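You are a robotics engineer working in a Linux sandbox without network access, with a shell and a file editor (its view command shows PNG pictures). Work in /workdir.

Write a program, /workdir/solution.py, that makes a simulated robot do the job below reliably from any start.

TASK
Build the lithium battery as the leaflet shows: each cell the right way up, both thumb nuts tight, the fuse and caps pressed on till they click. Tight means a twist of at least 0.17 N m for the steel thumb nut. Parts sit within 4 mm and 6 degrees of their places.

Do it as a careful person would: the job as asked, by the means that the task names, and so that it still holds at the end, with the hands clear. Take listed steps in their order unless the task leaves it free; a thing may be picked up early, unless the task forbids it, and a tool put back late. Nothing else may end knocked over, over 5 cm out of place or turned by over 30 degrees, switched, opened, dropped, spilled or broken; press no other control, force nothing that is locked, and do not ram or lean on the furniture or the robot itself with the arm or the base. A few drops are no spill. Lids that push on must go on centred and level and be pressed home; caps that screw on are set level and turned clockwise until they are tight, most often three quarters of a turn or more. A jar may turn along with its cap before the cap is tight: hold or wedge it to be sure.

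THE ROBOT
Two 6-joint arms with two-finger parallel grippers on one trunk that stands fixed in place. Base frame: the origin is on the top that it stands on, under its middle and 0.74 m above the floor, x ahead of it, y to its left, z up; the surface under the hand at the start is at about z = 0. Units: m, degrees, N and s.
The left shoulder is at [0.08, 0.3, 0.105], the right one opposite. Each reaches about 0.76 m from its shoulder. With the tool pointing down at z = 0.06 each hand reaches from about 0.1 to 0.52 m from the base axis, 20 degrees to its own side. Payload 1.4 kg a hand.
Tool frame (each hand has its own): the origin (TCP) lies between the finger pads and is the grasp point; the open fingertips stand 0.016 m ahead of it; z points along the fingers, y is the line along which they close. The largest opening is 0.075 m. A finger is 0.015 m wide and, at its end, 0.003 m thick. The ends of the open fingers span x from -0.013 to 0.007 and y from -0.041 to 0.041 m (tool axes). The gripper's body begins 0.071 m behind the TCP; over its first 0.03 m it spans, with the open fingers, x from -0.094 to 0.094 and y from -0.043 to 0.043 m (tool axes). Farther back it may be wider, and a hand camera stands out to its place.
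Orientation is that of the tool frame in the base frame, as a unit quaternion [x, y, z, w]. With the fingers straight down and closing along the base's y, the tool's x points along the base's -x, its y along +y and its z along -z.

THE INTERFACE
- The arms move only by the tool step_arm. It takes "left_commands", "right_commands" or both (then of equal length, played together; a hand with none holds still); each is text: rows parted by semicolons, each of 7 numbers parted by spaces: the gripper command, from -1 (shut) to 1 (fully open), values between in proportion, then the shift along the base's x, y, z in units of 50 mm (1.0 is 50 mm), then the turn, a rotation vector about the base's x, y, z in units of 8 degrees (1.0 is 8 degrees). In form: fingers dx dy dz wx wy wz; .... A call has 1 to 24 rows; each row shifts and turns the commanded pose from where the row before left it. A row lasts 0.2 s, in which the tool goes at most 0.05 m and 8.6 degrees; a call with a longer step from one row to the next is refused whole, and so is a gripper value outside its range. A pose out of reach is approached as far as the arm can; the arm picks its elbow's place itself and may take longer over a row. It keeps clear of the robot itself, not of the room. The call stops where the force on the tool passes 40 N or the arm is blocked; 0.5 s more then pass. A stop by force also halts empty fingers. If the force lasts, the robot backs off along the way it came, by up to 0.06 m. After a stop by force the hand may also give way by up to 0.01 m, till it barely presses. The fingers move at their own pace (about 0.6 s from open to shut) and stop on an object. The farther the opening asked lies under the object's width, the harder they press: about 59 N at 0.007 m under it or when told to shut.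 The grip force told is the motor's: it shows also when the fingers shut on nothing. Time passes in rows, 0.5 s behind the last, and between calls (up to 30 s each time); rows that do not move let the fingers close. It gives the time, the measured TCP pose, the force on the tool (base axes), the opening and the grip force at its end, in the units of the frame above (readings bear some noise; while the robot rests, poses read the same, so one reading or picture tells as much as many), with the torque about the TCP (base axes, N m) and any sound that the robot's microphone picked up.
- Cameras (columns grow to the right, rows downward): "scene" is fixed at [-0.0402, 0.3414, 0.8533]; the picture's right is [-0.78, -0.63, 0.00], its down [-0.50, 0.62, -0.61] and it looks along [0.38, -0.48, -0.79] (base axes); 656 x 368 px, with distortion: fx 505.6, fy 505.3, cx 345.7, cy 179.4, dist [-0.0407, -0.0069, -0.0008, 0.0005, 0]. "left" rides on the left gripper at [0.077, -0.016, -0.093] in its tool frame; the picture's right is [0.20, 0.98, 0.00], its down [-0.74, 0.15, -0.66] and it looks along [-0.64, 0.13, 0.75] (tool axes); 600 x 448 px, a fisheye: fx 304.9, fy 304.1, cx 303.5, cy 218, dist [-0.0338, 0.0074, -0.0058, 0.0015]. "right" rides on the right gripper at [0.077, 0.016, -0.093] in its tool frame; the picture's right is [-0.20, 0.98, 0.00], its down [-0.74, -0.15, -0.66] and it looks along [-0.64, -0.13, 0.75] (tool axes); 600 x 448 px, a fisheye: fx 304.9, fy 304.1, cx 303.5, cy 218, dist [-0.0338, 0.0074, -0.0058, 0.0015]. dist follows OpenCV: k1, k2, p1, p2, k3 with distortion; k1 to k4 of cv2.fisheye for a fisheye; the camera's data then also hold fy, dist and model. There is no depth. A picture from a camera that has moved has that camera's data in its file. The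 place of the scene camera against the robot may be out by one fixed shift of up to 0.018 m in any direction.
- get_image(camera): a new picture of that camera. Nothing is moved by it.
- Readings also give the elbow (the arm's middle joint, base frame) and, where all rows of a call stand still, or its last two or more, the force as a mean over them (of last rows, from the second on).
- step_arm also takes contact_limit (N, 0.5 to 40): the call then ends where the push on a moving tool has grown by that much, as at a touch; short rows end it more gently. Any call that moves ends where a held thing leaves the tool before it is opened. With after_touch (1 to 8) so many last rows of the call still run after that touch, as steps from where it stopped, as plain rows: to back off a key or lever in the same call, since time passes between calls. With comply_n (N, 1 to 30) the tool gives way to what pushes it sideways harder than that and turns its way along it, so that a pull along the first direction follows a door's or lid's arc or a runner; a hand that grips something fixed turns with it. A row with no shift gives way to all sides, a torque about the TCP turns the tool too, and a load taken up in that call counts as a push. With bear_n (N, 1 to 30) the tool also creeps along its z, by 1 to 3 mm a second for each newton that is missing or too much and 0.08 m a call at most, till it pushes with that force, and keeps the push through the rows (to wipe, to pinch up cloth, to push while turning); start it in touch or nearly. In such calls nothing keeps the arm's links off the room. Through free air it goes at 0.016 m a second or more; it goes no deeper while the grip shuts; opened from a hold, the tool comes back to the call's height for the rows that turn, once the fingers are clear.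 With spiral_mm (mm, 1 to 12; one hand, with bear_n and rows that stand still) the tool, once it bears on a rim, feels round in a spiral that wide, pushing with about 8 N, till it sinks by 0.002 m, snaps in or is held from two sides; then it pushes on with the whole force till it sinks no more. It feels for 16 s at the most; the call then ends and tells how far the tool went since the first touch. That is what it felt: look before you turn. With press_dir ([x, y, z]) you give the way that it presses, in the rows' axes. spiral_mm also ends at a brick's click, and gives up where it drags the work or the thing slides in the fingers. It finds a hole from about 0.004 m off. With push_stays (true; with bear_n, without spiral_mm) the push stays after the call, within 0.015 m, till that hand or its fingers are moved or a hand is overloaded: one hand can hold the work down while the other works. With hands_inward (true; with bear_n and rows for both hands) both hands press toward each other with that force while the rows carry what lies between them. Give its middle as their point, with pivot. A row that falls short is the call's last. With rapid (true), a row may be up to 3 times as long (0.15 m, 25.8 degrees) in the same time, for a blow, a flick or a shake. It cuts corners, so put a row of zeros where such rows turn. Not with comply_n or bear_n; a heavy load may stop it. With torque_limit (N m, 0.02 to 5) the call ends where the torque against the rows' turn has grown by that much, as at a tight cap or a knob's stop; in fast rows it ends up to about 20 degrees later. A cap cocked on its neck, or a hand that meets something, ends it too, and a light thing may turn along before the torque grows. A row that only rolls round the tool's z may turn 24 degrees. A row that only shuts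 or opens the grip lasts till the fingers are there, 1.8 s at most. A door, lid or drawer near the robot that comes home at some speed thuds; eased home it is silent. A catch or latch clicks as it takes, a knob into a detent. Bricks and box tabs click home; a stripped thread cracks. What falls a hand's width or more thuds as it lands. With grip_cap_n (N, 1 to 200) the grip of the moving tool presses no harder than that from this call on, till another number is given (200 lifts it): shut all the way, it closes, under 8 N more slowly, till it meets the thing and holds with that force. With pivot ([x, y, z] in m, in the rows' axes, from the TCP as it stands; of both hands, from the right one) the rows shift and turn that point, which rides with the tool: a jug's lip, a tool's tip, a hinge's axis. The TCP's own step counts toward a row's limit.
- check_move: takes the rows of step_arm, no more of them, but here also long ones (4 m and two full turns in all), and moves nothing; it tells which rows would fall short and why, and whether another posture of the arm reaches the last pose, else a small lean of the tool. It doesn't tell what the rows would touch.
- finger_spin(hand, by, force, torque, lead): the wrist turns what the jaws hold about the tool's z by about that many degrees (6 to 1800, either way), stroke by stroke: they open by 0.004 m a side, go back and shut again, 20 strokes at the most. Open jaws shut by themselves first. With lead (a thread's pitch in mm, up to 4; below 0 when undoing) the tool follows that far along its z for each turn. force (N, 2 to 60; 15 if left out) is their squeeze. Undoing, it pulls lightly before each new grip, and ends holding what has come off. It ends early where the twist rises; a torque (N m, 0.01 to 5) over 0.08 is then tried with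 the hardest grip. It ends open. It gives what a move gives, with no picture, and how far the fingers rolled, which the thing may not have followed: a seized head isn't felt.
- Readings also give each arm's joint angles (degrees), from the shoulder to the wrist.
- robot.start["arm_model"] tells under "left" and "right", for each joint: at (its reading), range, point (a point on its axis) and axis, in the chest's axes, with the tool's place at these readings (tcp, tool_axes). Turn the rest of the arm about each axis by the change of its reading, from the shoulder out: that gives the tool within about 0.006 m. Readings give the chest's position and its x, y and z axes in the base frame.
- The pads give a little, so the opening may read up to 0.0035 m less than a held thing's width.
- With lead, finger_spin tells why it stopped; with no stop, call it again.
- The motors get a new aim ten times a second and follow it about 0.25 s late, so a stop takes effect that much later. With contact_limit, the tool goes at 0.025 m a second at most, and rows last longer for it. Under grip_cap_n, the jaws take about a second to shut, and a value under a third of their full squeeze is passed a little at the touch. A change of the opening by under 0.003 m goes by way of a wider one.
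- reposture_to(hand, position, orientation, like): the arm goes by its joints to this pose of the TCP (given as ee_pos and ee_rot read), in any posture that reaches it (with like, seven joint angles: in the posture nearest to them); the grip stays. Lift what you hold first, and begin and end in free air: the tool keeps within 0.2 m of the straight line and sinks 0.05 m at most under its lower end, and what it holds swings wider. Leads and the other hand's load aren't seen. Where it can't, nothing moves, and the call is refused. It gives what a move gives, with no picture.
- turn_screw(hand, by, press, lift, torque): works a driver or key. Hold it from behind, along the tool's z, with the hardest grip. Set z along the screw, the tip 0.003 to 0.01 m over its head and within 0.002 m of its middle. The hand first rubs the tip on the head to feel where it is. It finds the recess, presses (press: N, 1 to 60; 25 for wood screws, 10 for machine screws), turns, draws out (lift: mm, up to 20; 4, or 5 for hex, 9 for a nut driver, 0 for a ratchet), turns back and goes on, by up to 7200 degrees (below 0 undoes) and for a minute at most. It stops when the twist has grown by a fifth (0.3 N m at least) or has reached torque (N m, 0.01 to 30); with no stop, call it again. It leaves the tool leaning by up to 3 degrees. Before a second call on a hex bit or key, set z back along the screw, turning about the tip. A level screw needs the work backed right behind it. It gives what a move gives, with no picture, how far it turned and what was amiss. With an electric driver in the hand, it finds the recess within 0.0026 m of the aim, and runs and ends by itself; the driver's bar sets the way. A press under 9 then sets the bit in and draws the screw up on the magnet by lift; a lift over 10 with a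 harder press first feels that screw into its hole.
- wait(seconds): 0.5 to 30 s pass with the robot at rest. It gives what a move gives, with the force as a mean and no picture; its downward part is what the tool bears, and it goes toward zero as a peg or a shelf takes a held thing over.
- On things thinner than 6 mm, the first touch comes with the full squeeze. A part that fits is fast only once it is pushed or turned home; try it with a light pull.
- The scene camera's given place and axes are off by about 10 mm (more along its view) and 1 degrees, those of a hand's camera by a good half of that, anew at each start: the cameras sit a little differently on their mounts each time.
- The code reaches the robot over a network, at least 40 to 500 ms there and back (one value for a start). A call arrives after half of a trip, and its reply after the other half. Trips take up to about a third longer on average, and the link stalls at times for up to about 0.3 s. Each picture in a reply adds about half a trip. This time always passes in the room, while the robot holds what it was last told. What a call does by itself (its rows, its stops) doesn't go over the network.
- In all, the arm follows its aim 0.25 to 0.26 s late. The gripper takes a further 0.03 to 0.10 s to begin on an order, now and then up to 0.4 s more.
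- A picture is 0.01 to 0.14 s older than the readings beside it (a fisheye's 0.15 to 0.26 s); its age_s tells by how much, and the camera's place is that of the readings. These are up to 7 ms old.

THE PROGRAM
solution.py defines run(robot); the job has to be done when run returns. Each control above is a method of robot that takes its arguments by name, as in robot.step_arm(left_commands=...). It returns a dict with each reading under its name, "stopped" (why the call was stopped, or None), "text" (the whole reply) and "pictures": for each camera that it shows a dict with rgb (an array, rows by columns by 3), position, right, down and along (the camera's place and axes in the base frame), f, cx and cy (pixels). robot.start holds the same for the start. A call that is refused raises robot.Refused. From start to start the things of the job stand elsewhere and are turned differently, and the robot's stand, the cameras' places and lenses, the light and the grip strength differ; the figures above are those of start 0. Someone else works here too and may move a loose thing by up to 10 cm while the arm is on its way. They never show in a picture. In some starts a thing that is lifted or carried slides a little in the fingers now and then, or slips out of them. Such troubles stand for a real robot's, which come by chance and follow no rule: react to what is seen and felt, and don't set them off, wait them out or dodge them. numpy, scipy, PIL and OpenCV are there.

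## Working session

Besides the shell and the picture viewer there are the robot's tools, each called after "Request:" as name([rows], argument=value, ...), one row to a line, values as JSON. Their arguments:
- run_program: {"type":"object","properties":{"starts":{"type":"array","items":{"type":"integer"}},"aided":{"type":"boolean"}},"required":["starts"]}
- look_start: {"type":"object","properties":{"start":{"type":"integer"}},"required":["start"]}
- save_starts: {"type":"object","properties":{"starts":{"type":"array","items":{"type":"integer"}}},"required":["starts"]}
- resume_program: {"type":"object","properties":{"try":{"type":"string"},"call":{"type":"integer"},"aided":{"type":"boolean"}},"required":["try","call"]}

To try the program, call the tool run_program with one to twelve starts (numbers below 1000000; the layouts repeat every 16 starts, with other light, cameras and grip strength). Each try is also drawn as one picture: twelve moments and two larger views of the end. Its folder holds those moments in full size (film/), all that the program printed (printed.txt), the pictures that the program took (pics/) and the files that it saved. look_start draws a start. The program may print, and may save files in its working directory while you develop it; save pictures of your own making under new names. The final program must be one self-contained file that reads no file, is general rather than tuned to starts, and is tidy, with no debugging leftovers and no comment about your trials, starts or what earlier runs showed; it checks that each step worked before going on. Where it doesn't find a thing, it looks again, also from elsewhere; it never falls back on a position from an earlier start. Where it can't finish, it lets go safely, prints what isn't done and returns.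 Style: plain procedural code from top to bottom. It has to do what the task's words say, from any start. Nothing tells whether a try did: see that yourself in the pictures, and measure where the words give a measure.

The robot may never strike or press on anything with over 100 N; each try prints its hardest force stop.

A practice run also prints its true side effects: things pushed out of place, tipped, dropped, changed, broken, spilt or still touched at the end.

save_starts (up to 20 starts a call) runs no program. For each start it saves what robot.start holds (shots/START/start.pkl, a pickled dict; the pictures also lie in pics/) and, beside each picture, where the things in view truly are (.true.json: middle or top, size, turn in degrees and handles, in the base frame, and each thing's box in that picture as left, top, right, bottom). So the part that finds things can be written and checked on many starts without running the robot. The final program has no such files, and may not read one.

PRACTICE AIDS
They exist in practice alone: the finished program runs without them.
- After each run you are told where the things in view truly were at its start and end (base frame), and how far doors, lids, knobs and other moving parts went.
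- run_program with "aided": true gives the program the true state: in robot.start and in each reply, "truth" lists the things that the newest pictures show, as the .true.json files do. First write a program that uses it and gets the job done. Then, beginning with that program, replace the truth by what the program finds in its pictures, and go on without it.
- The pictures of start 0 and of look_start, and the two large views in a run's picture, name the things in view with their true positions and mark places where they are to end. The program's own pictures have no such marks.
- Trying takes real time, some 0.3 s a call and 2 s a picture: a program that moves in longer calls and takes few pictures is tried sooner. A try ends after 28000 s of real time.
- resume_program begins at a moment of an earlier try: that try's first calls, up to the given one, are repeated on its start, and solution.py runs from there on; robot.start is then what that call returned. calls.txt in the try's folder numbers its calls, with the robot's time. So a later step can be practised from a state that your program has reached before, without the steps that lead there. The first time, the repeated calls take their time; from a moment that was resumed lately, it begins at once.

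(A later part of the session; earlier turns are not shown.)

```bash
cd /workdir; cat src/3_*.py src/5_*.py
```

```text
# ---------------------------------------------------------------- pictures

# Hues as (log red / green, log blue / green) against the bench's wood, which evens out the light.
HUES = (('bench', 0, 0), ('bench', 0.08, -0.15), ('bench', -0.08, 0.12), ('grey', -0.42, 0.78), ('grey', -0.28, 0.48),
        ('teal', -1.3, 0.62), ('teal', -2.2, 0.72), ('green', -1.2, -0.05), ('green', -2.1, -0.3),
        ('red', 0.8, 0.6), ('red', 1.3, 0.15), ('red', 2.1, 0.3), ('orange', 0.32, -0.22), ('orange', 0.7, -0.8),
        ('orange', 0.95, -1.8), ('yellow', -0.05, -0.8), ('yellow', 0.1, -1.9))
HUE_STEPS = np.arange(-3, 3, 0.04)
HUE_CHART = np.array([COLOURS.index(hue[0]) for hue in HUES], np.uint8)[
    np.argmin([np.hypot(HUE_STEPS[:, None] - red, HUE_STEPS - blue) for _, red, blue in HUES], axis=0)]
# How well a seen colour fits an expected one: sheen makes black look grey, and steel mirrors the bench.
ALSO_SEEN_AS = {('black', 'grey'): 0.45, ('grey', 'black'): 0.3, ('steel', 'grey'): 1, ('steel', 'black'): 0.4,
                ('steel', 'bench'): 0.45}
LIKENESS = np.array([[ALSO_SEEN_AS.get((wanted, seen), wanted == seen) for seen in COLOURS] for wanted in COLOURS], np.float32)
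BENCH = (80, 560), (-640, 360)


def project(view, points):
    """The pixels at which points of the base frame are seen."""
    local = carry(inv(view['tool'] @ view['mount']), points)
    radius = np.hypot(local[..., 0], local[..., 1]) + 1e-9
    angle = np.arctan2(radius, local[..., 2])
    bent = angle * np.polyval([*view['dist'][::-1], 1], np.minimum(angle, 1.3) ** 2)
    return local[..., :2] * (bent / radius)[..., None] * view['focal'] + view['centre']


def eye_of(view):
    return (view['tool'] @ view['mount'])[:3, 3]


def in_picture(view, pixels):
    size = view['light'].shape[1::-1]
    return np.all((pixels > 4) & (pixels < np.subtract(size, 5)), axis=-1) & (norm(pixels - view['centre'], axis=-1) < 298)


def in_sight(view, points, grown=1.0):
    """Which points lie in the picture and not behind the hand."""
    hand = hand_solids(view['tool'], view['opening'])[:-2]
    return in_picture(view, project(view, points)) & ~hidden(hand, eye_of(view), points, grown)


def sample(image, pixels, mode=cv2.INTER_LINEAR):
    return cv2.remap(image, np.atleast_2d(pixels[..., 0]).astype(np.float32),
                     np.atleast_2d(pixels[..., 1]).astype(np.float32), mode, borderMode=cv2.BORDER_REPLICATE)


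def make_view(arm, picture, opening):
    given = np.eye(4)
    given[:3] = np.array([picture['right'], picture['down'], picture['along'], np.multiply(picture['position'], 1000)]).T
    joints = inverse(arm, given @ inv(GIVEN_MOUNT[arm]))
    light = cv2.GaussianBlur((picture['rgb'].astype(np.float32) / 255 + 0.01) ** 2.2, (0, 0), 0.6)
    return {'arm': arm, 'joints': joints, 'tool': tool_at(arm, joints), 'mount': ARMS[arm]['mount'],
            'opening': opening, 'light': light, 'dist': picture['dist'],
            'focal': np.array([picture['f'], picture['fy']]), 'centre': np.array([picture['cx'], picture['cy']])}


def colours_of(view):
    """The picture as numbers of COLOURS."""
    if 'colours' not in view:
        points = level_grid(np.arange(*BENCH[0], 6), np.arange(*BENCH[1], 6), 0).reshape(-1, 3)
        seen = np.log(sample(view['light'], project(view, points[in_sight(view, points, 5)]))[0])
        warm = seen[(np.abs(seen[:, 0] - seen[:, 1] - 0.46) < 0.35) & (np.abs(seen[:, 2] - seen[:, 1] + 0.77) < 0.3)]
        if len(warm) > 100:
            ARMS[view['arm']]['wood'] = np.exp(np.median(warm, axis=0))
        logs = np.log(view['light'] / ARMS[view['arm']]['wood'] + [0.007, 0.01, 0.022])
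        steps = np.clip((logs[..., ::2] - logs[..., 1:2] + 3) / 0.04, 0, len(HUE_STEPS) - 1).astype(int)
        colours = HUE_CHART[steps[..., 0], steps[..., 1]]
        dark = np.where(colours == COLOURS.index('grey'), logs[..., 1] < -0.9, logs.max(axis=2) < -2.3)
        colours[dark] = COLOURS.index('black')
        view['colours'] = colours * open_pixels(view)
    return view['colours']


def open_pixels(view):
    """Which pixels show the room rather than the hand or the lens's rim."""
    height, width = view['light'].shape[:2]
    pixels = level_grid(np.arange(1.5, width, 4), np.arange(1.5, height, 4), 0)[..., :2].reshape(-1, 2)
    flat = cv2.fisheye.undistortPoints(((pixels - view['centre']) / view['focal'])[:, None], np.eye(3), np.array(view['dist']))
    points = carry(view['tool'] @ view['mount'], 200 * np.c_[flat[:, 0], np.ones(len(flat))])
    coarse = in_sight(view, points, 1.5).reshape(width // 4, height // 4).T
    return coarse.repeat(4, axis=0).repeat(4, axis=1)


def colours_at(view, points):
    return sample(colours_of(view), project(view, points), cv2.INTER_NEAREST)


# ---------------------------------------------------------------- fitting shapes to edges

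def nearest_edges(view, pixels, normals, reach):
    """How far along its normal the likeliest edge lies from each pixel, and how clear it is (0 to 1)."""
    if not len(pixels):
        return np.zeros((2, 0))
    steps = np.arange(-reach - 1, reach + 1.01, 0.25)
    across = pixels[:, None] + steps[:, None] * normals[:, None]
    along = normals[:, None, ::-1] * [-1, 1]
    profile = sum(sample(view['light'], across + k * along, cv2.INTER_CUBIC) for k in (-1, 0, 1)) / 3
    slope = norm(profile[:, 4:] - profile[:, :-4], axis=2)
    contrast = slope * 0.4 / np.sqrt(np.maximum(profile[:, 2:-2].mean(axis=2), 0) + 0.01)
    peaks = (slope[:, 1:-1] >= slope[:, :-2]) & (slope[:, 1:-1] > slope[:, 2:])
    merit = peaks * np.minimum(contrast, 0.05 + 0.2 * contrast)[:, 1:-1] * np.exp(-(steps[3:-3] / reach) ** 2)
    rows, best = np.arange(len(pixels)), merit.argmax(axis=1) + 1
    before, peak, after = (slope[rows, best + k] for k in (-1, 0, 1))
    offsets = steps[best + 2] + 0.25 * np.clip(0.5 * (before - after) / (before - 2 * peak + after - 1e-9), -1, 1)
    return offsets, np.clip(contrast[rows, best] / 0.03 - 0.25, 0, 1) * (merit.max(axis=1) > 0)


def visible_edges(view, kind, pose, others, riders=()):
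    """The edges, in its own frame, that the camera sees of a shape and of the parts (kind, pose on it) that it bears."""
    if kind == 'fingers':
        return FINGER_EDGES
    eye, edges, solids = eye_of(view), [], []
    for piece, within in [(kind, np.eye(4)), *riders]:
        own = np.vstack([EDGES[piece], upright_edges(SHAPES[piece], carry(inv(pose @ within), eye))])
        edges.append(np.hstack([carry(within, own[:, :3]), own[:, 3:] @ within[:3, :3].T]))
        solids += solids_of(piece, within)
    edges = np.vstack(edges)
    edges = edges[~hidden(solids, carry(inv(pose), eye), edges[:, :3], -0.4)]
    points = carry(pose, edges[:, :3])
    return edges[in_sight(view, points) & ~hidden(others, eye, points, 0.8)]


def in_pixels(view, pose, edges):
    """Where the edges of a shape in this pose are seen, and their normals there."""
    pixels = project(view, carry(pose, edges[:, :3]))
    tangents = project(view, carry(pose, edges[:, :3] + 0.1 * edges[:, 3:])) - pixels
    return pixels, tangents[:, ::-1] * [1, -1] / (norm(tangents, axis=1)[:, None] + 1e-9)


def found_edges(offsets, clear):
    return np.sqrt(clear) * np.exp(-(offsets / 0.8) ** 2)


def fit(view, kind, pose, spread, others=(), reaches=(7, 4, 2.5, 1.5), axes=None, riders=()):
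    """Moves a shape onto the picture's edges, by about the spread (along and about its own or the given axes).

    Returns the pose, the share of its visible edges that the picture shows, and their number.
    """
    axes = pose if axes is None else axes
    change, stiffness, within = np.zeros(6), 1 / np.square(spread), inv(axes) @ pose
    for reach in reaches:
        now = axes @ twist(change) @ within
        edges = visible_edges(view, kind, now, others, riders)
        if len(edges) < 10:
            return pose, 0.0, 0
        pixels, normals = in_pixels(view, now, edges)
        offsets, clear = nearest_edges(view, pixels, normals, reach)
        nudged = np.array([carry(axes @ twist(change + 1e-4 * unit) @ within, edges[:, :3]) for unit in np.eye(6)])
        slopes = ((project(view, nudged) - pixels) * normals).sum(axis=2) / 1e-4
        step = np.zeros(6)
        for width in np.array([1.0, 0.5, 0.3, 0.2, 0.2]) * reach:
            weighted = slopes * clear / (1 + ((offsets - step @ slopes) / width) ** 2) ** 2 / 0.5 ** 2
            step = np.linalg.solve(weighted @ slopes.T + np.diag(stiffness), weighted @ offsets - stiffness * change)
        change += step
    return axes @ twist(change) @ within, found_edges(offsets - step @ slopes, clear).mean(), len(edges)


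def colour_match(view, kind, pose, others=()):
    """How well the picture has the part's colours where it should (0 to 1), and how much of the part it shows."""
    points, inner, colours = (values[::1 + len(values) // 500] for values in SKINS[kind])
    facing = ~hidden(SOLIDS[kind], carry(inv(pose), eye_of(view)), points, -0.4)
    points, colours = carry(pose, inner[facing]), colours[facing]
    seen = colours_at(view, points)[0]
    shown = (seen > 0) & ~hidden(others, eye_of(view), points, 0)
    if shown.sum() < 10:
        return 0.0, 0.0
    counts = np.bincount(colours[shown])
    matches = np.bincount(colours[shown], LIKENESS[colours, seen][shown]) / np.maximum(counts, 1)
    return np.exp(np.average(np.log(0.1 + 0.9 * matches), weights=np.sqrt(counts))), shown.mean()


# ---------------------------------------------------------------- finding parts

def evidence(views, prism, xs, ys, height):
    """Maps from -1 to 1: that a place lies on the prism's top, and that it lies beside the prism."""
    likeness = LIKENESS[COLOURS.index(prism[7])]
    on, beside, count = np.zeros((3, len(xs), len(ys)), np.float32)
    for view in views:
        top, bottom = (colours_at(view, level_grid(xs, ys, height + z)) for z in (prism[6], prism[5]))
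        weight = (top > 0) / (1 + np.hypot(xs[:, None] - eye_of(view)[0], ys - eye_of(view)[1]) / 150) ** 2
        on += weight * (2 * likeness[top] - 1)
        beside += weight * np.where((likeness[top] == 1) & (likeness[bottom] == 1), -1, 1)
        count += weight
    return on / (count + 0.01), beside / (count + 0.01)


def guesses(views, kind, area, count, height=0):
    """The likeliest poses of a part that stands at this height, by the colours of its tops."""
    shape = SHAPES[kind]
    size = np.hypot(*shape[0][3:5]) / 2 + 6
    step = 1.2 + size / 30
    edge = int(size / step)
    xs, ys = (np.arange(low - size, high + size, step) for low, high in area)
    offsets = step * np.arange(-edge, edge + 1)
    yaws = np.arange(0, PERIOD[kind] + 1e-6, 2.5 * step / size)
    scores, total = np.zeros((len(yaws), len(xs), len(ys)), np.float32), 0
    for prism in shape:
        if not prism[7] or prism[3] < size / 2 - 7 or not on_top(shape, prism, level_grid(offsets, offsets, 0)).any():
            continue
        on, beside = evidence(views, prism, xs, ys, height)
        total += prism[3]
        for score, yaw in zip(scores, yaws):
            local = carry(turn(z=-yaw), level_grid(offsets, offsets, 0))
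            top, outside = on_top(shape, prism, local), gap(prism, local)
            ring = (outside > 1) & (outside < 3 + 2 * step)
            for hole in (other for other in shape if not other[7] and other[5] == 0):
                ring |= (gap(hole, local) < -1) & (outside < 0)
            score += prism[3] * (cv2.filter2D(on, -1, top / max(top.sum(), 1)) + cv2.filter2D(beside, -1, ring / ring.sum()))
    best = scores.max(axis=0)[edge:-edge, edge:-edge] / total
    peaks = np.argwhere((best >= cv2.dilate(best, np.ones((7, 7)))) & (best > 0.7))
    return [at(xs[i], ys[j], height, yaws[scores[:, i, j].argmax()])
            for i, j in peaks[np.argsort(-best[tuple(peaks.T)])][:count] + edge]


def around(pose, radius):
    return [(centre - radius, centre + radius) for centre in pose[:2, 3]]


# ---------------------------------------------------------------- the parts on the bench

# Every part that has been found: its kind, its pose, and the seat it has been put into, if any.
PARTS = []
NEEDED = {'holder': 1, 'cover': 1, 'frame': 1, 'plus cell': 4, 'minus cell': 4, 'wide link': 1, 'red link': 1,
          'black link': 1, 'fuse': 1, 'red cap': 1, 'nut': 2, 'black cap': 1}
STANDING = np.array([8, 8, 1, 0.4 * DEG, 0.4 * DEG, 8 * DEG])
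SURE, VERY_SURE = 0.25, 0.4


def solids_but(*left_out):
    return [planes for part in PARTS if not any(part is other for other in left_out)
            for planes in solids_of(part['kind'], part['pose'])]


def overlaps(kind, pose, parts):
    """Whether a part in this pose would take up the place of one of these; a fallen cell may rest on a flat one."""
    for part in parts:
        base, points = SHAPES[part['kind']][0], carry(inv(part['pose']) @ pose, SKINS[kind][0])
        if not upright(pose) or not upright(part['pose']):
            points = points[(points[:, 2] > 3) & (points[:, 2] < base[6] - 3)]
        if (gap(base, points) < -3).any():
            return True
    return False


def judge(views, kind, pose, others):
    """Fits a guess in the views that show it best. Returns the pose and how sure it is (0 to 1)."""
    worth = [colour_match(view, kind, pose, others)[1] ** 2 / norm(eye_of(view) - pose[:3, 3]) ** 2 for view in views]
    results = []
    for index in np.argsort(worth)[:-4:-1]:
        fitted, support, _ = fit(views[index], kind, pose, STANDING, others, (6, 4, 2.5, 1.5), at(*pose[:3, 3]))
        match, shown = colour_match(views[index], kind, fitted, others)
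        if shown > 0.35:
            results.append((fitted, support * match, worth[index]))
    if not results:
        return pose, 0.0
    return (max(results, key=lambda result: result[1] * result[2])[0],
            np.average([result[1] for result in results], weights=[result[2] for result in results]))


def candidates(views, kind, area, count, known, fallen=False):
    """Poses of parts of this kind other than the known ones, the surest first."""
    others = [planes for part in known for planes in solids_of(part['kind'], part['pose'])]
    found = []
    for guess in guesses(views, 'lying cell' if fallen else kind, area, count):
        turned = [guess, guess @ at(yaw=np.pi)]
        poses = [pose @ at(x) @ LYING for pose in turned for x in (0, -8, 8)] if fallen else turned[:1 + (PERIOD[kind] > np.pi)]
        if not overlaps(kind, poses[0], known):
            found.append(max((judge(views, kind, pose, others) for pose in poses), key=lambda result: result[1]))
    return sorted(found, key=lambda result: -result[1])


def missing(kind):
    return NEEDED[kind] - sum(part['kind'] == kind for part in PARTS)


def loose():
    return [part for part in PARTS if part['seat'] is None]


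def seated():
    return [part for part in PARTS if part['seat'] is not None]


def forget(part):
    PARTS[:] = [other for other in PARTS if other is not part]


def find_parts(views, kinds, area, least=SURE, fallen=False):
    """Adds to PARTS the parts of these kinds that are still missing: those that stand, or cells that have fallen over."""
    found = [(sure, kind, pose) for kind in kinds if missing(kind)
             for pose, sure in candidates(views, kind, area, NEEDED[kind] + 6, PARTS, fallen)]
    for sure, kind, pose in sorted(found, key=lambda entry: -entry[0]):
        if sure > least and missing(kind) and not overlaps(kind, pose, PARTS):
            PARTS.append({'kind': kind, 'pose': pose, 'seat': None, 'moves': 0})


def part_of(kind):
    return next(part for part in PARTS if part['kind'] == kind)


def marks_shown(views, pose):
    """Above zero where the holder's red plus marks are seen as this pose expects them, below where they lack."""
    marks = carry(pose, [[[x + dx, -47.5, 13 + dz] for dx in (-3, 0, 3) for dz in (-3, 0, 3)] for x in COLUMNS[::2]])
    votes = 0
    for view in views:
        towards = eye_of(view) - marks.mean(axis=(0, 1))
        facing = -towards @ pose[:3, 1] / norm(towards)
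        for mark, seen in zip(marks, colours_at(view, marks)):
            if facing > 0.3 and seen.all() and not hidden(solids_but(part_of('holder')), eye_of(view), mark, 2).any():
                votes += facing * (1 if (seen == COLOURS.index('red')).sum() > 1 else -1)
    return votes


# ---------------------------------------------------------------- the room

# The wall on the right, the leaflet ahead and the wiring board on the left, as solids.
ROOM = {}
BARE_BENCH = list(BENCH)
LEAFLET_WIDTH, LEAFLET_LEAN, BOARD_HEIGHT = 424, 0.3, 95


def first_run(covered):
    """For each row, the index at which a long covered stretch begins; NaN where there is none."""
    runs = np.lib.stride_tricks.sliding_window_view(covered, 12, axis=1).all(axis=2)
    return np.where(runs.any(axis=1), runs.argmax(axis=1), np.nan)


def map_room(views):
    """Finds where the bare bench ends around the holder. Returns the area in which parts can lie."""
    x, y = part_of('holder')['pose'][:2, 3]
    xs, ys = np.arange(200, 700, 4), y + np.arange(-560, 561, 4)
    grid = level_grid(xs, ys, 0)
    seen = np.array([colours_at(view, grid) for view in views])
    covered = (seen > 0).any(axis=0) & ~(seen == COLOURS.index('bench')).any(axis=0)
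    for part in PARTS:
        covered &= gap(SHAPES[part['kind']][0], carry(inv(part['pose']), grid)) > 3
    middle, near = len(ys) // 2, xs < 480
    wall = y - 4 * np.nanpercentile(first_run(covered[near, middle::-1]), 60)
    board = y + 4 * np.nanmedian(np.append(first_run(covered[near, middle:]), 140))
    feet = 480 + 4 * first_run(covered[~near].T)
    usual = np.nanmedian(feet[np.abs(ys - y) < 150])
    on = (np.abs(feet - usual) < 20) & (ys > wall + 20) & (ys < board - 20)
    counts = np.convolve(on, np.ones(LEAFLET_WIDTH // 4), 'same')
    ends = ys[counts == counts.max()].mean() + np.array([-0.5, 0.5]) * (LEAFLET_WIDTH + 10)
    line_of_foot = np.polyfit(ys[on], feet[on], 1)
    ROOM['leaflet'] = faces([(np.polyval(line_of_foot, end) + dx, end, z) for end in ends
                             for dx, z in ((0, 0), (200, 0), (300 * LEAFLET_LEAN, 300))])
    ROOM['wall'] = np.array([[0, 1, 0, -wall]])
    ROOM['board'] = np.array([[0, -1, 0, board], [0, 0, 1, -BOARD_HEIGHT]])
    return (60, usual + 40), (wall, board)
```

```bash
cd /workdir; cat src/4_*.py src/6_*.py src/7_*.py
```

```text
# ---------------------------------------------------------------- calibration

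LANDMARKS = ('holder', 'frame', 'cover')
ERROR_SPREAD = np.array([1.5, 1.5, 2, 2.5, 2.5, 2.5, 0.7, 0.7]) * DEG
MOUNT_SPREAD = np.array([5, 5, 5, 0.4 * DEG, 0.4 * DEG, 0.4 * DEG])
LOOSE = np.array([20, 20, 20, 4 * DEG, 4 * DEG, 10 * DEG])


def fit_mount(view):
    """Where the camera sits on the hand, from the open fingers' outline; None if that isn't seen."""
    camera, given = view['tool'] @ view['mount'], GIVEN_MOUNT[view['arm']]
    starts = [camera @ inv(given) @ at(*shift) for shift in itertools.product((-9, -3, 3, 9), repeat=3)]
    tool, support, _ = max((fit(view, 'fingers', start, MOUNT_SPREAD) for start in starts), key=lambda found: found[1])
    tool, support, _ = fit(view, 'fingers', camera @ inv(given) @ at(*(given @ inv(camera) @ tool)[:3, 3]), MOUNT_SPREAD, (), (4, 2, 1.5))
    return inv(tool) @ camera if support > 0.58 else None


def sight_landmarks(view, earlier):
    """The poses of the big parts as the camera sees them, whatever the errors of the arm."""
    sightings = {}
    for kind in LANDMARKS:
        known = [other['tool'] @ other['mount'] @ other['sightings'][kind] for other in earlier if kind in other['sightings']]
        area = around(known[-1], 60) if known else BENCH
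        starts = [pose @ at(yaw=yaw) for pose in guesses([view], kind, area, 3) for yaw in (0, np.pi)[:1 + (kind == 'cover')]]
        fits = [fit(view, kind, start, LOOSE, (), (14, 10, 7, 4, 2.5, 1.5)) for start in starts]
        pose, support, count = max(fits, key=lambda found: found[1], default=(None, 0, 0))
        if support > 0.55 and count > 0.4 * len(EDGES[kind]) and colour_match(view, kind, pose)[0] > 0.6:
            sightings[kind] = inv(view['tool'] @ view['mount']) @ pose
    return sightings


def like(pose, model, period):
    """Of the poses in which a part looks the same, the one that is turned most like the model."""
    off = yaw_of(inv(pose) @ model)
    return pose @ at(yaw=period * round(off / period) if period else off)


def calibrate(views):
    """Fits the joints' errors and the cameras' mounts so that all views agree on the big parts."""
    marks = {}
    for view in views:
        for kind, seen in view['sightings'].items():
            pose = view['tool'] @ view['mount'] @ seen
            marks.setdefault(kind, [pose[0, 3], pose[1, 3], yaw_of(pose)])

    def misfits(values):
        for arm, own in zip(SIDE, values[:28].reshape(2, 14)):
            ARMS[arm].update(errors=own[:8] * ERROR_SPREAD, mount=GIVEN_MOUNT[arm] @ twist(own[8:] * MOUNT_SPREAD))
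        places = dict(zip(marks, np.reshape(list(marks.values()), (-1, 3)) + values[28:].reshape(-1, 3) * [1, 1, DEG]))
        rows = []
        for view in views:
            view.update(tool=tool_at(view['arm'], view['joints']), mount=ARMS[view['arm']]['mount'])
            if view['fitted mount'] is not None:
                rows.append(untwist(view['mount'] @ inv(view['fitted mount'])) / [0.5, 0.5, 0.5, 0.01, 0.01, 0.01])
            for kind, seen in view['sightings'].items():
                x, y, yaw = places[kind]
                pose = like(view['tool'] @ view['mount'] @ seen, at(x, y, 0, yaw), PERIOD[kind])
                rows.append(untwist(at(yaw=-yaw) @ at(-x, -y) @ pose) / [1, 1, 1, 0.006, 0.006, 0.005])
        rows = np.ravel(rows)
        return np.concatenate([values[:28], rows / (1 + (rows / 3) ** 2) ** 0.25])

    return misfits(least_squares(misfits, np.zeros(28 + 3 * len(marks)), max_nfev=8).x)


# ---------------------------------------------------------------- moving an arm
# Friction lets each joint trail its command by a play, to the side it last came from (its heading).
# A joint that is to turn back is therefore first commanded across its play.

PLAY = np.array([0.18, 0.45, 0.4, 0.3, 0.3, 0.28]) * DEG
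AT_REST = 0.15 * DEG
SWING = np.array([0.35, 0.55, 0.5, 0.5, 0.5, 0.45]) * DEG
STIFFNESS = np.array([80, 80, 80, 10, 10, 10]) * 1000.0
TREMBLE = (1, -1, 1, -0.8, 0.6, -0.4, 0)
HEARD = []


def listen(reply):
    HEARD.extend(line for line in reply['text'].splitlines() if line.startswith('heard'))
    return reply


def note(reply):
    """Takes in the readings of a reply and its sounds."""
    listen(reply)
    for arm, state in ARMS.items():
        given = at(*np.multiply(reply[arm + '_ee_pos'], 1000))
        given[:3, :3] = Rotation.from_quat(reply[arm + '_ee_rot']).as_matrix()
        state.update(joints=inverse(arm, given), opening=1000 * reply[arm + '_gripper_width'])
    return reply


def tool_of(arm):
    return tool_at(arm, ARMS[arm]['joints'])


def send(robot, arm, aims, touching=False, **options):
    """Commands the joints through a list of aims, with the fingers as they are told to be.

    In free air the last command is reckoned from the readings; in touch it is remembered.
    """
    state = ARMS[arm]
    poses = [forward(arm, joints) for joints in [state['aim'], *aims]]
    rows = []
    for before, after in zip(poses, poses[1:]):
        step = np.concatenate([(after - before)[:3, 3] / 50, untwist(after @ inv(before))[3:] / (8 * DEG)])
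        count = int(max(norm(step[:3]) / 0.9, norm(step[3:]))) + 1
        rows += [' '.join(f'{value:.5f}' for value in [2 * state['told opening'] / OPEN - 1, *step / count])] * count
    for first in range(0, len(rows), 24):
        reply = note(robot.step_arm(**{arm + '_commands': ';'.join(rows[first:first + 24])}, **options))
        if reply['stopped']:
            state['heading'], touching = np.zeros(6), False
            break
    state['aim'] = aims[-1] if touching else state['joints'] + PLAY * state['heading']
    return reply


def follow(robot, arm, path, **options):
    """Moves through a list of joint readings in one go."""
    state = ARMS[arm]
    last, aims = state['joints'], []
    for joints in path:
        moves = np.abs(joints - last) > AT_REST
        state['heading'] = np.where(moves, np.sign(joints - last), state['heading'])
        last = np.where(moves, joints, last)
        aims.append(joints + PLAY * state['heading'])
    return send(robot, arm, aims, **options)


def quiet_swing(arm, joints):
    """Directions in which all joints can swing together while the fingertips move least."""
    tip = forward(arm, joints) @ at(z=20)
    shifts = np.array([(forward(arm, joints + swing) @ at(z=20) - tip)[:3, 3] for swing in np.diag(SWING)])
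    signs = np.array(list(itertools.product((1,), *[(1, -1)] * 5)))
    return signs[norm(signs @ shifts, axis=1).argmin()]


def nudge(robot, arm, goal, push=0, **options):
    """Makes a small move exactly: a dying tremble of all joints keeps them from sticking short of it."""
    state = ARMS[arm]
    joints = joints_for(arm, goal)
    if state['heading'].any() or state['swing'] is None:
        state['swing'] = SWING * quiet_swing(arm, joints)
    state['heading'] = np.zeros(6)
    return send(robot, arm, [joints + push + share * state['swing'] for share in TREMBLE], **options)


def push_for(arm, point, force, torque=(0, 0, 0)):
    """How far beyond their places the soft joints are commanded to bear on a point with this force and torque."""
    joints = ARMS[arm]['joints']
    tool = tool_at(arm, joints)
    moves = [tool_at(arm, joints + 1e-4 * unit) @ inv(tool) for unit in np.eye(6)]
    return np.array([(carry(move, point) - point) @ force + untwist(move)[3:] @ torque for move in moves]) / 1e-4 / STIFFNESS


def work_down(robot, arm, start, end, point, force, radius=0.0):
    """Lowers a held part with trembling joints and a growing push, circling so that it finds an opening close by.

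    Where the arm is stiff it pushes harder, so that the part can follow the push for some millimetres.
    """
    swing = SWING * quiet_swing(arm, joints_for(arm, end))
    push, aims = push_for(arm, point, [0, 0, -force]), []
    give = push @ (push * STIFFNESS) / force
    push *= np.clip(7 / give, 1, 2.2)
    for index, tremble in enumerate([1, -1] * 10 + [0.8, -0.6, 0.4, 0]):
        size = radius * np.clip(min((index - 3) / 6, (21 - index) / 4), 0, 1)
        circle = at(*point) @ at(size * np.cos(0.9 * index), size * np.sin(0.9 * index), 0, size * np.sin(1.5 * index) / 200) @ at(*-point)
        pose = circle @ start @ twist(untwist(inv(start) @ end) * min(1, index / 6))
        aims.append(joints_for(arm, pose) + push * min(1, index / 19) ** 2 + tremble * swing)
    ARMS[arm]['heading'] = np.zeros(6)
    return send(robot, arm, aims, touching=True)


def miss(pose, goal):
    """How far a pose is from its goal in mm; height and turn count less."""
    turned = untwist(inv(goal) @ pose)[3:]
    return norm(np.concatenate([(pose - goal)[:3, 3] * [1, 1, 0.5], 0.5 * turned / DEG]))


def settle(robot, arm, goal, tolerance=0.8):
    """Nudges the tool onto a pose close by. Returns whether it got there."""
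    for _ in range(6):
        if miss(tool_of(arm), goal) < tolerance:
            return True
        nudge(robot, arm, goal)
    return miss(tool_of(arm), goal) < tolerance


def straight(start, goal, step=15):
    """Poses on the straight way from one pose to another, without the first."""
    change = untwist(inv(start) @ goal)
    count = int(max(norm(change[:3]) / step, norm(change[3:]) / (5 * DEG))) + 1
    return [start @ twist(change * (index + 1) / count) for index in range(count)]


def slide(robot, arm, goal, step=15, **options):
    return follow(robot, arm, [joints_for(arm, pose) for pose in straight(tool_of(arm), goal, step)], **options)


def set_fingers(robot, arm, opening, **options):
    ARMS[arm]['told opening'] = opening
    return send(robot, arm, [ARMS[arm]['aim']] * 3, touching=True, **options)


# ---------------------------------------------------------------- room to move

CRUISE = 138
# Points on the mast and on the arms' feet and shoulders.
POSTS = np.vstack([outline(disc(x, y, 42 if y and z < 70 else 55, 0, 0), z)[:, :3]
                   for x, y, top in ((0, 0, 400), (60, 300, 150), (60, -300, 150)) for z in range(0, top, 10)])
# For each arm, the space that the other one takes while it is parked.
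OTHER_ARM = {'left': prism_faces(block(130, -330, 500, 210, 170, 700)), 'right': prism_faces(block(130, 350, 500, 210, 170, 700))}
BODY_CORNERS = np.vstack([corners(prism, z) for prism in (PALM, CAMERA, WRIST_BODY) for z in prism[5:7]])


def obstacles(*left_out):
    """Points on everything that stands on the bench."""
    return np.vstack([POSTS] + [carry(part['pose'], SKINS[part['kind']][0]) for part in PARTS
                                if not any(part is other for other in left_out)])


def extremes(tool, opening, load=None):
    """The corners of the hand and of its load, which is a kind of part with its pose in the hand."""
    tips = [(x, side * (opening / 2 + thick), z) for z, *ends, thick in FINGER[:3] for x in ends for side in (-1, 1)]
    held = [carry(load[1], corners(prism, z)) for prism in SHAPES[load[0]] for z in prism[5:7]] if load else []
    return carry(tool, np.vstack([tips, BODY_CORNERS, *held]))


def distance(solids, points):
    """About how far the nearest point lies outside the solids."""
    return min((points @ planes[:, :3].T + planes[:, 3]).max(axis=1).min(initial=99) for planes in solids) if solids else 99


def clearance(arm, tool, opening, points, load=None):
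    """The least distance, up to 15 mm, from the elbow, the hand and its load to these points and to the room."""
    outer = extremes(tool, opening, load)
    near = points[np.all((points > outer.min(axis=0) - 15) & (points < outer.max(axis=0) + 15), axis=1)]
    solids = hand_solids(tool, opening) + (solids_of(load[0], tool @ load[1]) if load else [])
    swing, shoulder, *_, roll = inverse(arm, tool)
    elbow = foot(arm) + [0, np.sin(swing) * (20 + UPPER_ARM * np.sin(shoulder)) - 50, 200]
    motor = carry(tool @ at(-CRANK, 0, -HAND, -roll), [[-108, -32, 0], [-108, 32, 0]])
    return min(15, distance(solids, near), distance([*ROOM.values(), OTHER_ARM[arm]], np.vstack([outer, elbow, motor])),
               carry(tool, BODY_CORNERS)[:, 2].min())


def leaned(arm, pose):
    """The pose with the fingers leaning outward just so far that the arm reaches it; None if it can't."""
    out = pose[:2, 3] - foot(arm)[:2]
    axis = np.array([out[1], -out[0], 0]) / norm(out)
    for angle in np.arange(0, 51, 2.5) * DEG:
        tilted = pose.copy()
        tilted[:3, :3] = turn(*axis * angle)[:3, :3] @ pose[:3, :3]
        if leeway(joints_for(arm, tilted)) > 3 * DEG:
            return tilted
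    return None


def column(arm, pose, opening, load=None):
    """Poses straight up from this one until the hand and its load are above all parts."""
    poses = [pose]
    while poses[-1] is not None and extremes(poses[-1], opening, load)[:, 2].min() < CRUISE:
        poses.append(leaned(arm, at(z=15 * len(poses)) @ pose))
    return None if poses[-1] is None else poses


def sweep(stops):
    """Joint readings on the way through a list of them, without the first."""
    return [joints for start, end in zip(stops, stops[1:])
            for joints in np.linspace(start, end, int(np.abs(end - start).max() / (4 * DEG)) + 2)[1:]]


def routes(arm, goal, opening, load):
    """Ways to a pose, the plainest first: straight; up, across and down; the same with the arm drawn in."""
    start = tool_of(arm)
    if miss(start, goal) < 60:
        yield [joints_for(arm, pose) for pose in straight(start, goal)]
    up, down = ([joints_for(arm, pose) for pose in column(arm, end, opening, load) or [end]] for end in (start, goal))
    for radius, height in ((None, None), (280, 230), (220, 280)):
        stops = [up[-1], down[-1]]
        if radius:
            hub = joints_for(arm, leaned(arm, at(*foot(arm)[:2], height) @ at(x=radius) @ DOWN))
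            swing = np.clip((up[-1][0] + down[-1][0]) / 2, *sorted([-15 * DEG * SIDE[arm], -60 * DEG * SIDE[arm]]))
            stops[1:1] = [np.r_[turned, hub[1:5], end[5]] for turned, end in (
                (up[-1][0], up[-1]), (swing, up[-1]), (swing, down[-1]), (down[-1][0], down[-1]))]
        yield up[1:] + up[-1:] + sweep(stops) + down[::-1]


def travel(robot, arm, goal):
    """Brings the tool to a pose in free air, clear of everything. Returns whether it got there."""
    if goal is None:
        return False
    held = ARMS[arm]['held']
    load, points = held and (held['kind'], held['in hand']), obstacles(held)
    opening = max(ARMS[arm]['opening'], ARMS[arm]['told opening'])
    wanted = min(9, *(clearance(arm, end, opening, points, load) - 1 for end in (tool_of(arm), goal)))
    tried = []
    for path in routes(arm, goal, opening, load):
        tried.append((min(clearance(arm, tool_at(arm, joints), opening, points, load) for joints in path), path))
        if tried[-1][0] >= wanted:
            break
    room, path = max(tried, key=lambda entry: entry[0])
    return room > min(0, wanted) and not follow(robot, arm, path + path[-1:])['stopped']


# ---------------------------------------------------------------- choosing a grasp
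# A grip is (x, y, turns, width, height of the fingertips, top of what they hold, cost).

QUARTERS, ALL_ROUND = np.arange(4) * np.pi / 2, np.arange(24) * np.pi / 12
ALONG_Y, ALONG_X = QUARTERS[::2], QUARTERS[1::2]
GRIPS = {
    'plus cell': [(0, 0, [0], 32, 46, 70, 0), (0, 0, [0], 32, 56, 70, 0.3)],
    'lying cell': [(0, 0, [0], 32, 44, 62, 0)],
    'frame': [(x, 0, ALONG_X, 12, 1.5, 9, 0) for x in (-36, 36)] + [(0, y, ALONG_Y, 15.8, 1.5, 9, 0.1) for y in (-40, 40)],
    'red link': [(0, -12, ALL_ROUND, 14, 12, 25, 0)],
    'wide link': [(0, 0, ALONG_Y, 16, 6.5, 17, 0), (0, 0, ALONG_X, 28, 6.5, 17, 0.1)],
    'cover': [(0, 24, ALONG_Y, 12, 18, 31, 0), (0, 24, ALONG_X, 52, 18, 31, 0.6),
              (0, -20, ALONG_Y, 22.6, 16, 22.6, 0.5), (0, -20, ALONG_X, 27.7, 16, 22.6, 0.5)],
    'nut': [(0, 0, [0], 23.6, 4.5, 17, 0)],
    'fuse': [(0, 0, ALONG_Y, 17, 14, 27, 0), (0, 0, ALONG_X, 22, 14, 27, 0)],
    'red cap': [(0, 0, [0], 21, 4, 18, 0)],
}
GRIPS.update({'minus cell': GRIPS['plus cell'], 'black link': GRIPS['red link'], 'black cap': GRIPS['red cap']})
TILTS = np.array([0, 8, -10, 16, -20, 24, -28, 32, 40]) * DEG
# A fallen cell is held aslant, so that the hand clears the bench both while it lies and once it stands.
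SLANTS = np.array([56, -56, -48, 64, -64, 90, -90]) * DEG
PICK_ROOM, RELEASE_ROOM = 13, 6
GOOD = 1.15
# What has gone wrong is avoided from then on: each entry is a kind of part, an arm and a grasp.
FAILED = []


def grasps_of(kind, fallen=False):
    """Ways to hold a part: the tool's pose in the part's frame, the width held and a cost."""
    grips, tilts = (GRIPS['lying cell'], SLANTS) if fallen else (GRIPS[kind], TILTS)
    for (x, y, turns, width, tips, top, cost), tilt in itertools.product(grips, tilts):
        half = (top - tips) / 2
        for yaw in turns:
            tool = at(x, y, tips + half * np.cos(tilt) + 7 * np.sin(abs(tilt)), yaw) @ turn(y=-tilt) @ DOWN @ at(z=half - 16)
            if distance(hand_solids(tool, width + RELEASE_ROOM), SKINS[kind][0]) > 1:
                yield tool, width, cost + (0 if fallen else 2 * tilt ** 2)


def alike(kind, pose):
    """The poses in which a part looks as in this one."""
    return [pose @ at(yaw=yaw) for yaw in (np.arange(0, 6.2, PERIOD[kind]) if PERIOD[kind] else ALL_ROUND)]


def access(arm, kind, pose, grasp, opening, plumb, points, solids):
    """The cost of holding a part in this pose and of the way up from there; inf where it can't be done.

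    The first stretch of that way, of the length plumb, is made without leaning.
    """
    tool, load = pose @ grasp, (kind, inv(grasp))
    slack = min(leeway(joints_for(arm, at(z=height) @ tool)) for height in (-3, plumb)) / DEG
    if slack < 3 or abs(tool[2, 1]) > 0.2:
        return np.inf
    room = clearance(arm, tool, opening, points)
    poses = column(arm, tool, opening, load) if room > 1 else None
    if poses is None:
        return np.inf
    if distance(ROOM.values(), extremes(tool, opening, load)) < 8:
        plumb = np.inf
    for above in poses[1:]:
        room = min(room, clearance(arm, above, opening, points, load if above[2, 3] > tool[2, 3] + plumb else None))
        if room < 1:
            return np.inf
    unseen = hidden(solids, (tool @ GIVEN_MOUNT[arm])[:3, 3], carry(tool, [[0, 0, 8]]), 0)[0]
    return 2 / min(room, 8) + 2 / min(slack, 12) + 0.3 * unseen


def plan(part, goals, plumb):
    """The best way to bring a part into one of the goal poses, or None."""
    kind, others, best = part['kind'], (obstacles(part), solids_but(part)), {'cost': np.inf}
    grasps = sorted(grasps_of(kind, not upright(part['pose'])), key=lambda entry: entry[2])
    for (grasp, width, cost), arm in itertools.product(grasps, SIDE):
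        if cost + 0.83 > best['cost']:
            break
        cost += 0.6 * sum(entry[:2] == (kind, arm) and np.allclose(entry[2], grasp) for entry in FAILED)
        picks = [(access(arm, kind, pose, grasp, width + PICK_ROOM, 20, *others), pose) for pose in alike(kind, part['pose'])]
        pick_cost, start = min(picks, key=lambda entry: entry[0])
        if cost + pick_cost + 0.41 < best['cost']:
            places = [(access(arm, kind, pose, grasp, width + RELEASE_ROOM, plumb, *others), pose)
                      for goal in goals for pose in alike(kind, goal)]
            place_cost, end = min(places, key=lambda entry: entry[0])
            if cost + pick_cost + place_cost < best['cost']:
                best = {'cost': cost + pick_cost + place_cost, 'arm': arm, 'grasp': grasp, 'width': width, 'start': start, 'end': end}
    return best if best['cost'] < np.inf else None


def free_places(part, rests, margin=32):
    """Clear places on the bench for a part that rests in these ways: between the arms, and before each of them."""
    points = obstacles(part)
    grid = level_grid(np.arange(140, 440, 20), np.arange(-440, 300, 20), 0).reshape(-1, 3)
    for ideal, rest in itertools.product(((240, 0, 0), (300, -230, 0), (300, 200, 0)), rests):
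        for spot in sorted(grid, key=lambda spot: norm(spot - ideal))[:120]:
            pose = at(*spot) @ rest
            if (distance(solids_of(part['kind'], pose), points) > margin
                    and distance(ROOM.values(), carry(pose, SKINS[part['kind']][0])) > 40):
                yield pose
                break


def rests_of(part, yaw):
    """Some ways in which a part can stand, turned about so."""
    return [at(yaw=yaw + turned * DEG) for turned in ((0, -60, 60) if PERIOD[part['kind']] else (0,))]


def plan_relay(part, rests, goals, plumb):
    """The way to a place on the bench from which a part is taken better, with the cost of the harder leg; or None."""
    best, stand = {'cost': np.inf}, part['pose']
    for pose in list(free_places(part, rests)):
        part['pose'] = pose
        second = plan(part, goals, plumb)
        part['pose'] = stand
        first = second and second['cost'] < best['cost'] and plan(part, [pose], 10)
        if first and max(second['cost'], first['cost'] - 0.6) < best['cost']:
            best = {**first, 'cost': max(second['cost'], first['cost'] - 0.6)}
        if best['cost'] < GOOD:
            break
    return best if best['cost'] < np.inf else None


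def plan_rescue(cell):
    """The way to stand a fallen cell up again or else to lay it down where that can be done; or None."""
    stands = list(free_places(cell, [at()], 50)) + list(free_places(cell, [at()]))
    rests = [at(yaw=yaw * DEG) @ LYING for yaw in (180, 130, -130)]
    return plan(cell, stands, 10) or plan_relay(cell, rests, stands, 10)


def hemmed_in(part, pose):
    """Whether the battery, once it has grown, would hinder taking a part from this pose."""
    kind, battery = part['kind'], level(part_of('holder')['pose']) @ at(z=-15 if is_link(part) else 0)
    others = carry(battery, SKINS['battery'][0]), solids_of('battery', battery)
    return distance(solids_of(kind, pose), others[0]) < 70 and not any(
        cost + access(arm, kind, start, grasp, width + PICK_ROOM, 20, *others) < 0.9
        for grasp, width, cost in grasps_of(kind) for arm in SIDE for start in alike(kind, pose))


def plan_aside(part):
    """The way to a roomy place on the bench, or None."""
    for margin in (60, 32):
        places = [pose for pose in free_places(part, rests_of(part, yaw_of(part['pose'])), margin)
                  if apart(pose, part['pose']) > 50 and not hemmed_in(part, pose)]
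        way = places and plan(part, places, 10)
        if way:
            return way
    return None
```

```bash
cd /workdir; cat src/8_*.py src/90_*.py
```

```text
# ---------------------------------------------------------------- looking round

GROUPS = (('cover', 'frame'), ('plus cell', 'minus cell'), ('wide link', 'red link', 'black link'),
          ('fuse', 'red cap', 'nut', 'black cap'))
# Where to look from: (x, y from the holder, yaw in degrees).
STATIONS = {'right': ((330, 0, 0), (340, -140, -25), (200, -160, -25), (300, 30, -60), (330, -20, 70), (340, 140, 35),
                      (210, 190, 20), (160, 40, 0)),
            'left': ((330, 330, 0), (170, 300, -10), (340, 170, -30), (220, 120, -60), (300, 40, -20))}


def look(robot, arm):
    return make_view(arm, listen(robot.get_image(camera=arm))['pictures'][arm], ARMS[arm]['opening'])


def over(arm, x, y, yaw, height=178):
    """A pose for looking down, or None where the arm can't take one."""
    pose = leaned(arm, at(x, y, height, yaw) @ DOWN)
    return pose if pose is not None and -pose[2, 2] > np.cos(38 * DEG) and norm([x, y] - foot(arm)[:2]) > 150 else None


def park(robot, arm):
    """Draws an arm back to its own side."""
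    pose = over(arm, 235, 300 * SIDE[arm] + (70 if arm == 'left' else -10), 0, 200)
    return miss(tool_of(arm), pose) < 30 or travel(robot, arm, pose)


def take_turn(robot, arm):
    """Makes room for an arm."""
    return park(robot, 'left' if arm == 'right' else 'right')


def survey_view(robot, arm, x, y, yaw, views):
    """Looks from one place, if the arm gets there, and adds the view."""
    pose = over(arm, x, y, yaw)
    if pose is None or not take_turn(robot, arm) or not travel(robot, arm, pose):
        return
    view = look(robot, arm)
    mounts = [other['fitted mount'] for other in views if other['arm'] == arm and other['fitted mount'] is not None]
    view['fitted mount'] = fit_mount(view) if len(mounts) < 3 else None
    if view['fitted mount'] is not None and not mounts:
        ARMS[arm]['mount'] = view['mount'] = view['fitted mount']
    view['sightings'] = sight_landmarks(view, views)
    views.append(view)


def survey(robot):
    """Calibrates both arms on the big parts and finds all parts. Returns whether none is missing."""
    views = []
    for x, y, yaw in ((260, -210, 0), (300, -90, 20), (300, -310, -10), (220, 0, 30), (360, -180, 45)):
        survey_view(robot, 'right', x, y, yaw * DEG, views)
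        if views and 'holder' in views[-1]['sightings']:
            break
    else:
        return False
    middle = (views[-1]['tool'] @ views[-1]['mount'] @ views[-1]['sightings']['holder'])[1, 3]
    for dx, dy, dyaw in ((0, 0, 0), (-40, 50, 20), (30, 25, -15)):
        for arm, stations in STATIONS.items():
            for x, y, yaw in stations:
                survey_view(robot, arm, x + dx, middle + y + dy, (yaw + dyaw) * DEG, views)
            calibrate(views)
        PARTS.clear()
        find_parts(views, ['holder'], BENCH)
        if PARTS:
            holder = part_of('holder')
            find_parts(views, GROUPS[0], around(holder['pose'], 400))
            BARE_BENCH[:] = map_room(views)
            for kinds in GROUPS[1:]:
                find_parts(views, kinds, BARE_BENCH)
            votes = marks_shown(views, holder['pose']) - marks_shown(views, holder['pose'] @ at(yaw=np.pi))
            holder.update(pose=holder['pose'] @ at(yaw=0 if votes > 0 else np.pi), seat=at())
            if len(PARTS) == sum(NEEDED.values()) and abs(votes) > 1:
                return True
    return False


def begin(robot):
    PARTS.clear()
    ROOM.clear()
    for arm in SIDE:
        ARMS[arm] = {'errors': np.zeros(8), 'mount': GIVEN_MOUNT[arm], 'wood': np.array([0.25, 0.16, 0.075]),
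                     'heading': np.zeros(6), 'swing': None, 'told opening': OPEN, 'held': None}
    note(robot.start)
    for state in ARMS.values():
        state['aim'] = state['joints']



# ---------------------------------------------------------------- keeping track of the parts

# How far a part may be from where it is believed to be: on the bench, in its seat, in the fingers, or as seen from
# an arm that is pushed aside.
NEAR = np.array([5, 5, 2, 0.15 * DEG, 0.15 * DEG, 4 * DEG])
SEATED = np.array([0.3, 0.3, 0.03, 0.01 * DEG, 0.01 * DEG, 0.3 * DEG])
GRIPPED = np.array([0.3, 0.3, 0.3, 0.1 * DEG, 0.4 * DEG, 0.5 * DEG])
SLIPPED = np.array([3, 0.3, 3, 0.3 * DEG, 6 * DEG, 3 * DEG])
SHAKEN = np.array([5, 5, 5, 0.3 * DEG, 0.3 * DEG, 0.5 * DEG])
REACHES = (10, 7, 4, 2.5, 1.5)
IN_SIGHT = 110


def is_small(part):
    """Whether a part is too small for its size in a picture to tell how far away it is."""
    return part['kind'] in ('nut', 'fuse', 'red cap', 'black cap')


def is_link(part):
    return part['kind'].endswith('link')


def riding(part, borne):
    return [(other['kind'], inv(part['pose']) @ other['pose']) for other in borne]


def sight(view, part, spread, axes=None, reaches=REACHES, borne=()):
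    """Fits a part, with any parts borne by it, near where it is believed to be.

    Returns its pose, the share of the edges that are found there, and the number of edges in sight.
    """
    others = solids_but(part, *borne)
    fits = [fit(view, part['kind'], part['pose'], spread, others, reaches[first:], axes, riding(part, borne))
            for first in range(0, len(reaches) - 1, 2)]
    return max(fits, key=lambda found: found[1] * found[2])


def top_of_stack():
    """The uppermost of the big parts that are built in."""
    return next(part for part in map(part_of, LANDMARKS[::-1]) if part['seat'] is not None)


def move_stack(top, pose):
    base = pose @ inv(top['seat'])
    for part in seated():
        part['pose'] = base @ part['seat']


def stack_parts():
    """The top of the battery and, while that is the holder, the cells in it."""
    top = top_of_stack()
    return [top] + [part for part in seated() if part is not top and top['kind'] == 'holder']


def stack_in_sight(view, tool):
    """How many of the battery's edges the camera would see past its load with the tool in this pose."""
    top, *cells = stack_parts()
    held = ARMS[view['arm']]['held']
    others = solids_but(top, held, *cells) + (solids_of(held['kind'], tool @ held['in hand']) if held else [])
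    return len(visible_edges({**view, 'tool': tool}, top['kind'], top['pose'], others, riding(top, cells)))


def sight_stack(view):
    """Measures where the battery stands, by its top; it may have been moved. Returns whether it is seen."""
    top, *cells = stack_parts()
    last, sideways = top['pose'], (view['tool'] @ view['mount'])[:3, :2]

    def starts():
        yield [last]
        yield [at(*sideways @ shift) @ last for shift in itertools.product((-6, 0, 6), repeat=2)]
        yield [like(pose, last, np.pi) for pose in guesses([view], top['kind'], around(last, 130), 4, last[2, 3])]

    best, most = last, 0
    for poses in starts():
        to_beat = 1.15 * most
        for start in poses:
            move_stack(top, start)
            spread = SHAKEN if apart(start, last) < 10 else LOOSE
            pose, support, count = sight(view, top, spread, view['tool'], (20, 14, *REACHES), cells)
            support *= min(1, count / 60) * (1 if apart(pose, last) < 20 or support > 0.5 else 0)
            if support > max(most, to_beat):
                best, most = pose, support
        if most > 0.55:
            break
    seen = most > (0.32 if top['kind'] == 'holder' else 0.42)
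    move_stack(top, best if seen else last)
    return seen


def holds(arm):
    """Whether the fingers still have their load between them."""
    return ARMS[arm]['held'] is not None and ARMS[arm]['opening'] > 4


def edges_of(view, part, pose):
    """The visible edges of a part in this pose, their pixels and their normals."""
    edges = visible_edges(view, part['kind'], pose, solids_but(part))
    return (edges, *in_pixels(view, pose, edges))


def learn_load(view, part, pose):
    """Notes how a part sits in the fingers, and just where the picture shows its edges."""
    edges, pixels, normals = edges_of(view, part, pose)
    offsets, clear = nearest_edges(view, pixels, normals, 2.5)
    marks = [values[clear > 0.5] for values in (edges, pixels + offsets[:, None] * normals, normals)]
    part.update({'pose': pose, 'in hand': inv(view['tool']) @ pose, 'marks': marks, 'gauged': False})


def slid_pose(view, part):
    """The pose that fits best of all those into which a part can slide or swivel between the fingers."""
    axes, others = view['tool'] @ turn(y=-np.arcsin(view['tool'][2, 0])), solids_but(part)
    spread, pitches = (SLIPPED * [1, 1, 1, 1, 0.1, 0.3], [0]) if is_small(part) else (SLIPPED, [0, -14, 14, -28, 28])
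    starts = [axes @ twist([x, 0, z, 0, pitch * DEG, 0]) @ inv(axes) @ part['pose']
              for x, z, pitch in itertools.product((0, -6, 6, -12, 12), (0, 6), pitches) if abs(x * pitch) < 100]
    for reaches in ((10, 7, 4), (4, 2.5, 1.5)):
        fits = [fit(view, part['kind'], start, spread, others, reaches, axes) for start in starts]
        starts = [pose for pose, _, _ in sorted(fits, key=lambda found: (0.3 - found[1]) * found[2])[:4]]
    return starts[0]


def telling(view, pose, rival, edges, pixels, normals):
    """How well the picture shows those of a pose's edges that the rival pose would put elsewhere."""
    shifts = project(view, carry(rival, edges[:, :3])) - project(view, carry(pose, edges[:, :3]))
    moved = np.abs((shifts * normals).sum(axis=1)) > 1.5
    return found_edges(*nearest_edges(view, pixels, normals, 1.5))[moved].mean() if moved.sum() > 5 else np.nan


def sight_load(view, fresh=False):
    """Measures how the held part sits in the fingers, if it is freshly taken or has slid. Returns whether it is there."""
    part = ARMS[view['arm']]['held']
    if not holds(view['arm']):
        return False
    old = part['pose'] = view['tool'] @ part['in hand']
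    if fresh:
        old = sight(view, part, GRIPPED, view['tool'])[0]
        learn_load(view, part, old)
        marks = edges_of(view, part, old)
    else:
        bare = ~hidden(solids_but(part), eye_of(view), carry(old, part['marks'][0][:, :3]), 0.8)
        marks = [values[bare] for values in part['marks']]
        if bare.sum() < 10 or found_edges(*nearest_edges(view, *marks[1:], 1.5)).mean() > 0.7:
            return True
    new = slid_pose(view, part)
    before, after = telling(view, old, new, *marks), telling(view, new, old, *edges_of(view, part, new))
    jump = norm(project(view, carry(new, marks[0][:, :3])) - project(view, carry(old, marks[0][:, :3])), axis=1)
    if before < 0.33 and after > before + 0.3 and (fresh or jump.mean() > 2.2):
        learn_load(view, part, new)
    return True


def sight_loose(view, part):
    """Measures where a part stands on the bench. Returns whether it is there."""
    part['pose'] = at(z=(0 if upright(part['pose']) else LYING[2, 3]) - part['pose'][2, 3]) @ level(part['pose'])
    pose, support, _ = sight(view, part, NEAR * [1, 1, 0.15 if is_small(part) else 1, 1, 1, 1], at(*part['pose'][:3, 3]))
    there = support * np.sqrt(colour_match(view, part['kind'], pose, solids_but(part))[0]) > SURE
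    if there:
        part['pose'] = level(pose)
    return there


def in_view(view, part):
    return colour_match(view, part['kind'], part['pose'], solids_but(part))[1] > 0.5


def spot(view, part):
    """Measures where a loose part stands, or finds it close by if it has been moved. Returns whether it is seen."""
    if sight_loose(view, part):
        return True
    others = [other for other in PARTS if other is not part]
    found = candidates([view], part['kind'], around(part['pose'], 120), 4, others, not upright(part['pose']))
    if not found or found[0][1] < VERY_SURE:
        return False
    part['pose'] = min(alike(part['kind'], level(found[0][0])), key=lambda pose: miss(pose, part['pose']))
    return True


def review(view, place, target=None):
    """Measures anew what stands round a place, but for one part. Returns the parts that are no longer seen there."""
    near = [part for part in loose() if part is not target and apart(part['pose'], place) < 150]
    gone = [part for part in near if in_view(view, part) and not spot(view, part)]
    if apart(top_of_stack()['pose'], place) < 220 and stack_in_sight(view, view['tool']) > 2 * IN_SIGHT:
        sight_stack(view)
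    return gone
```

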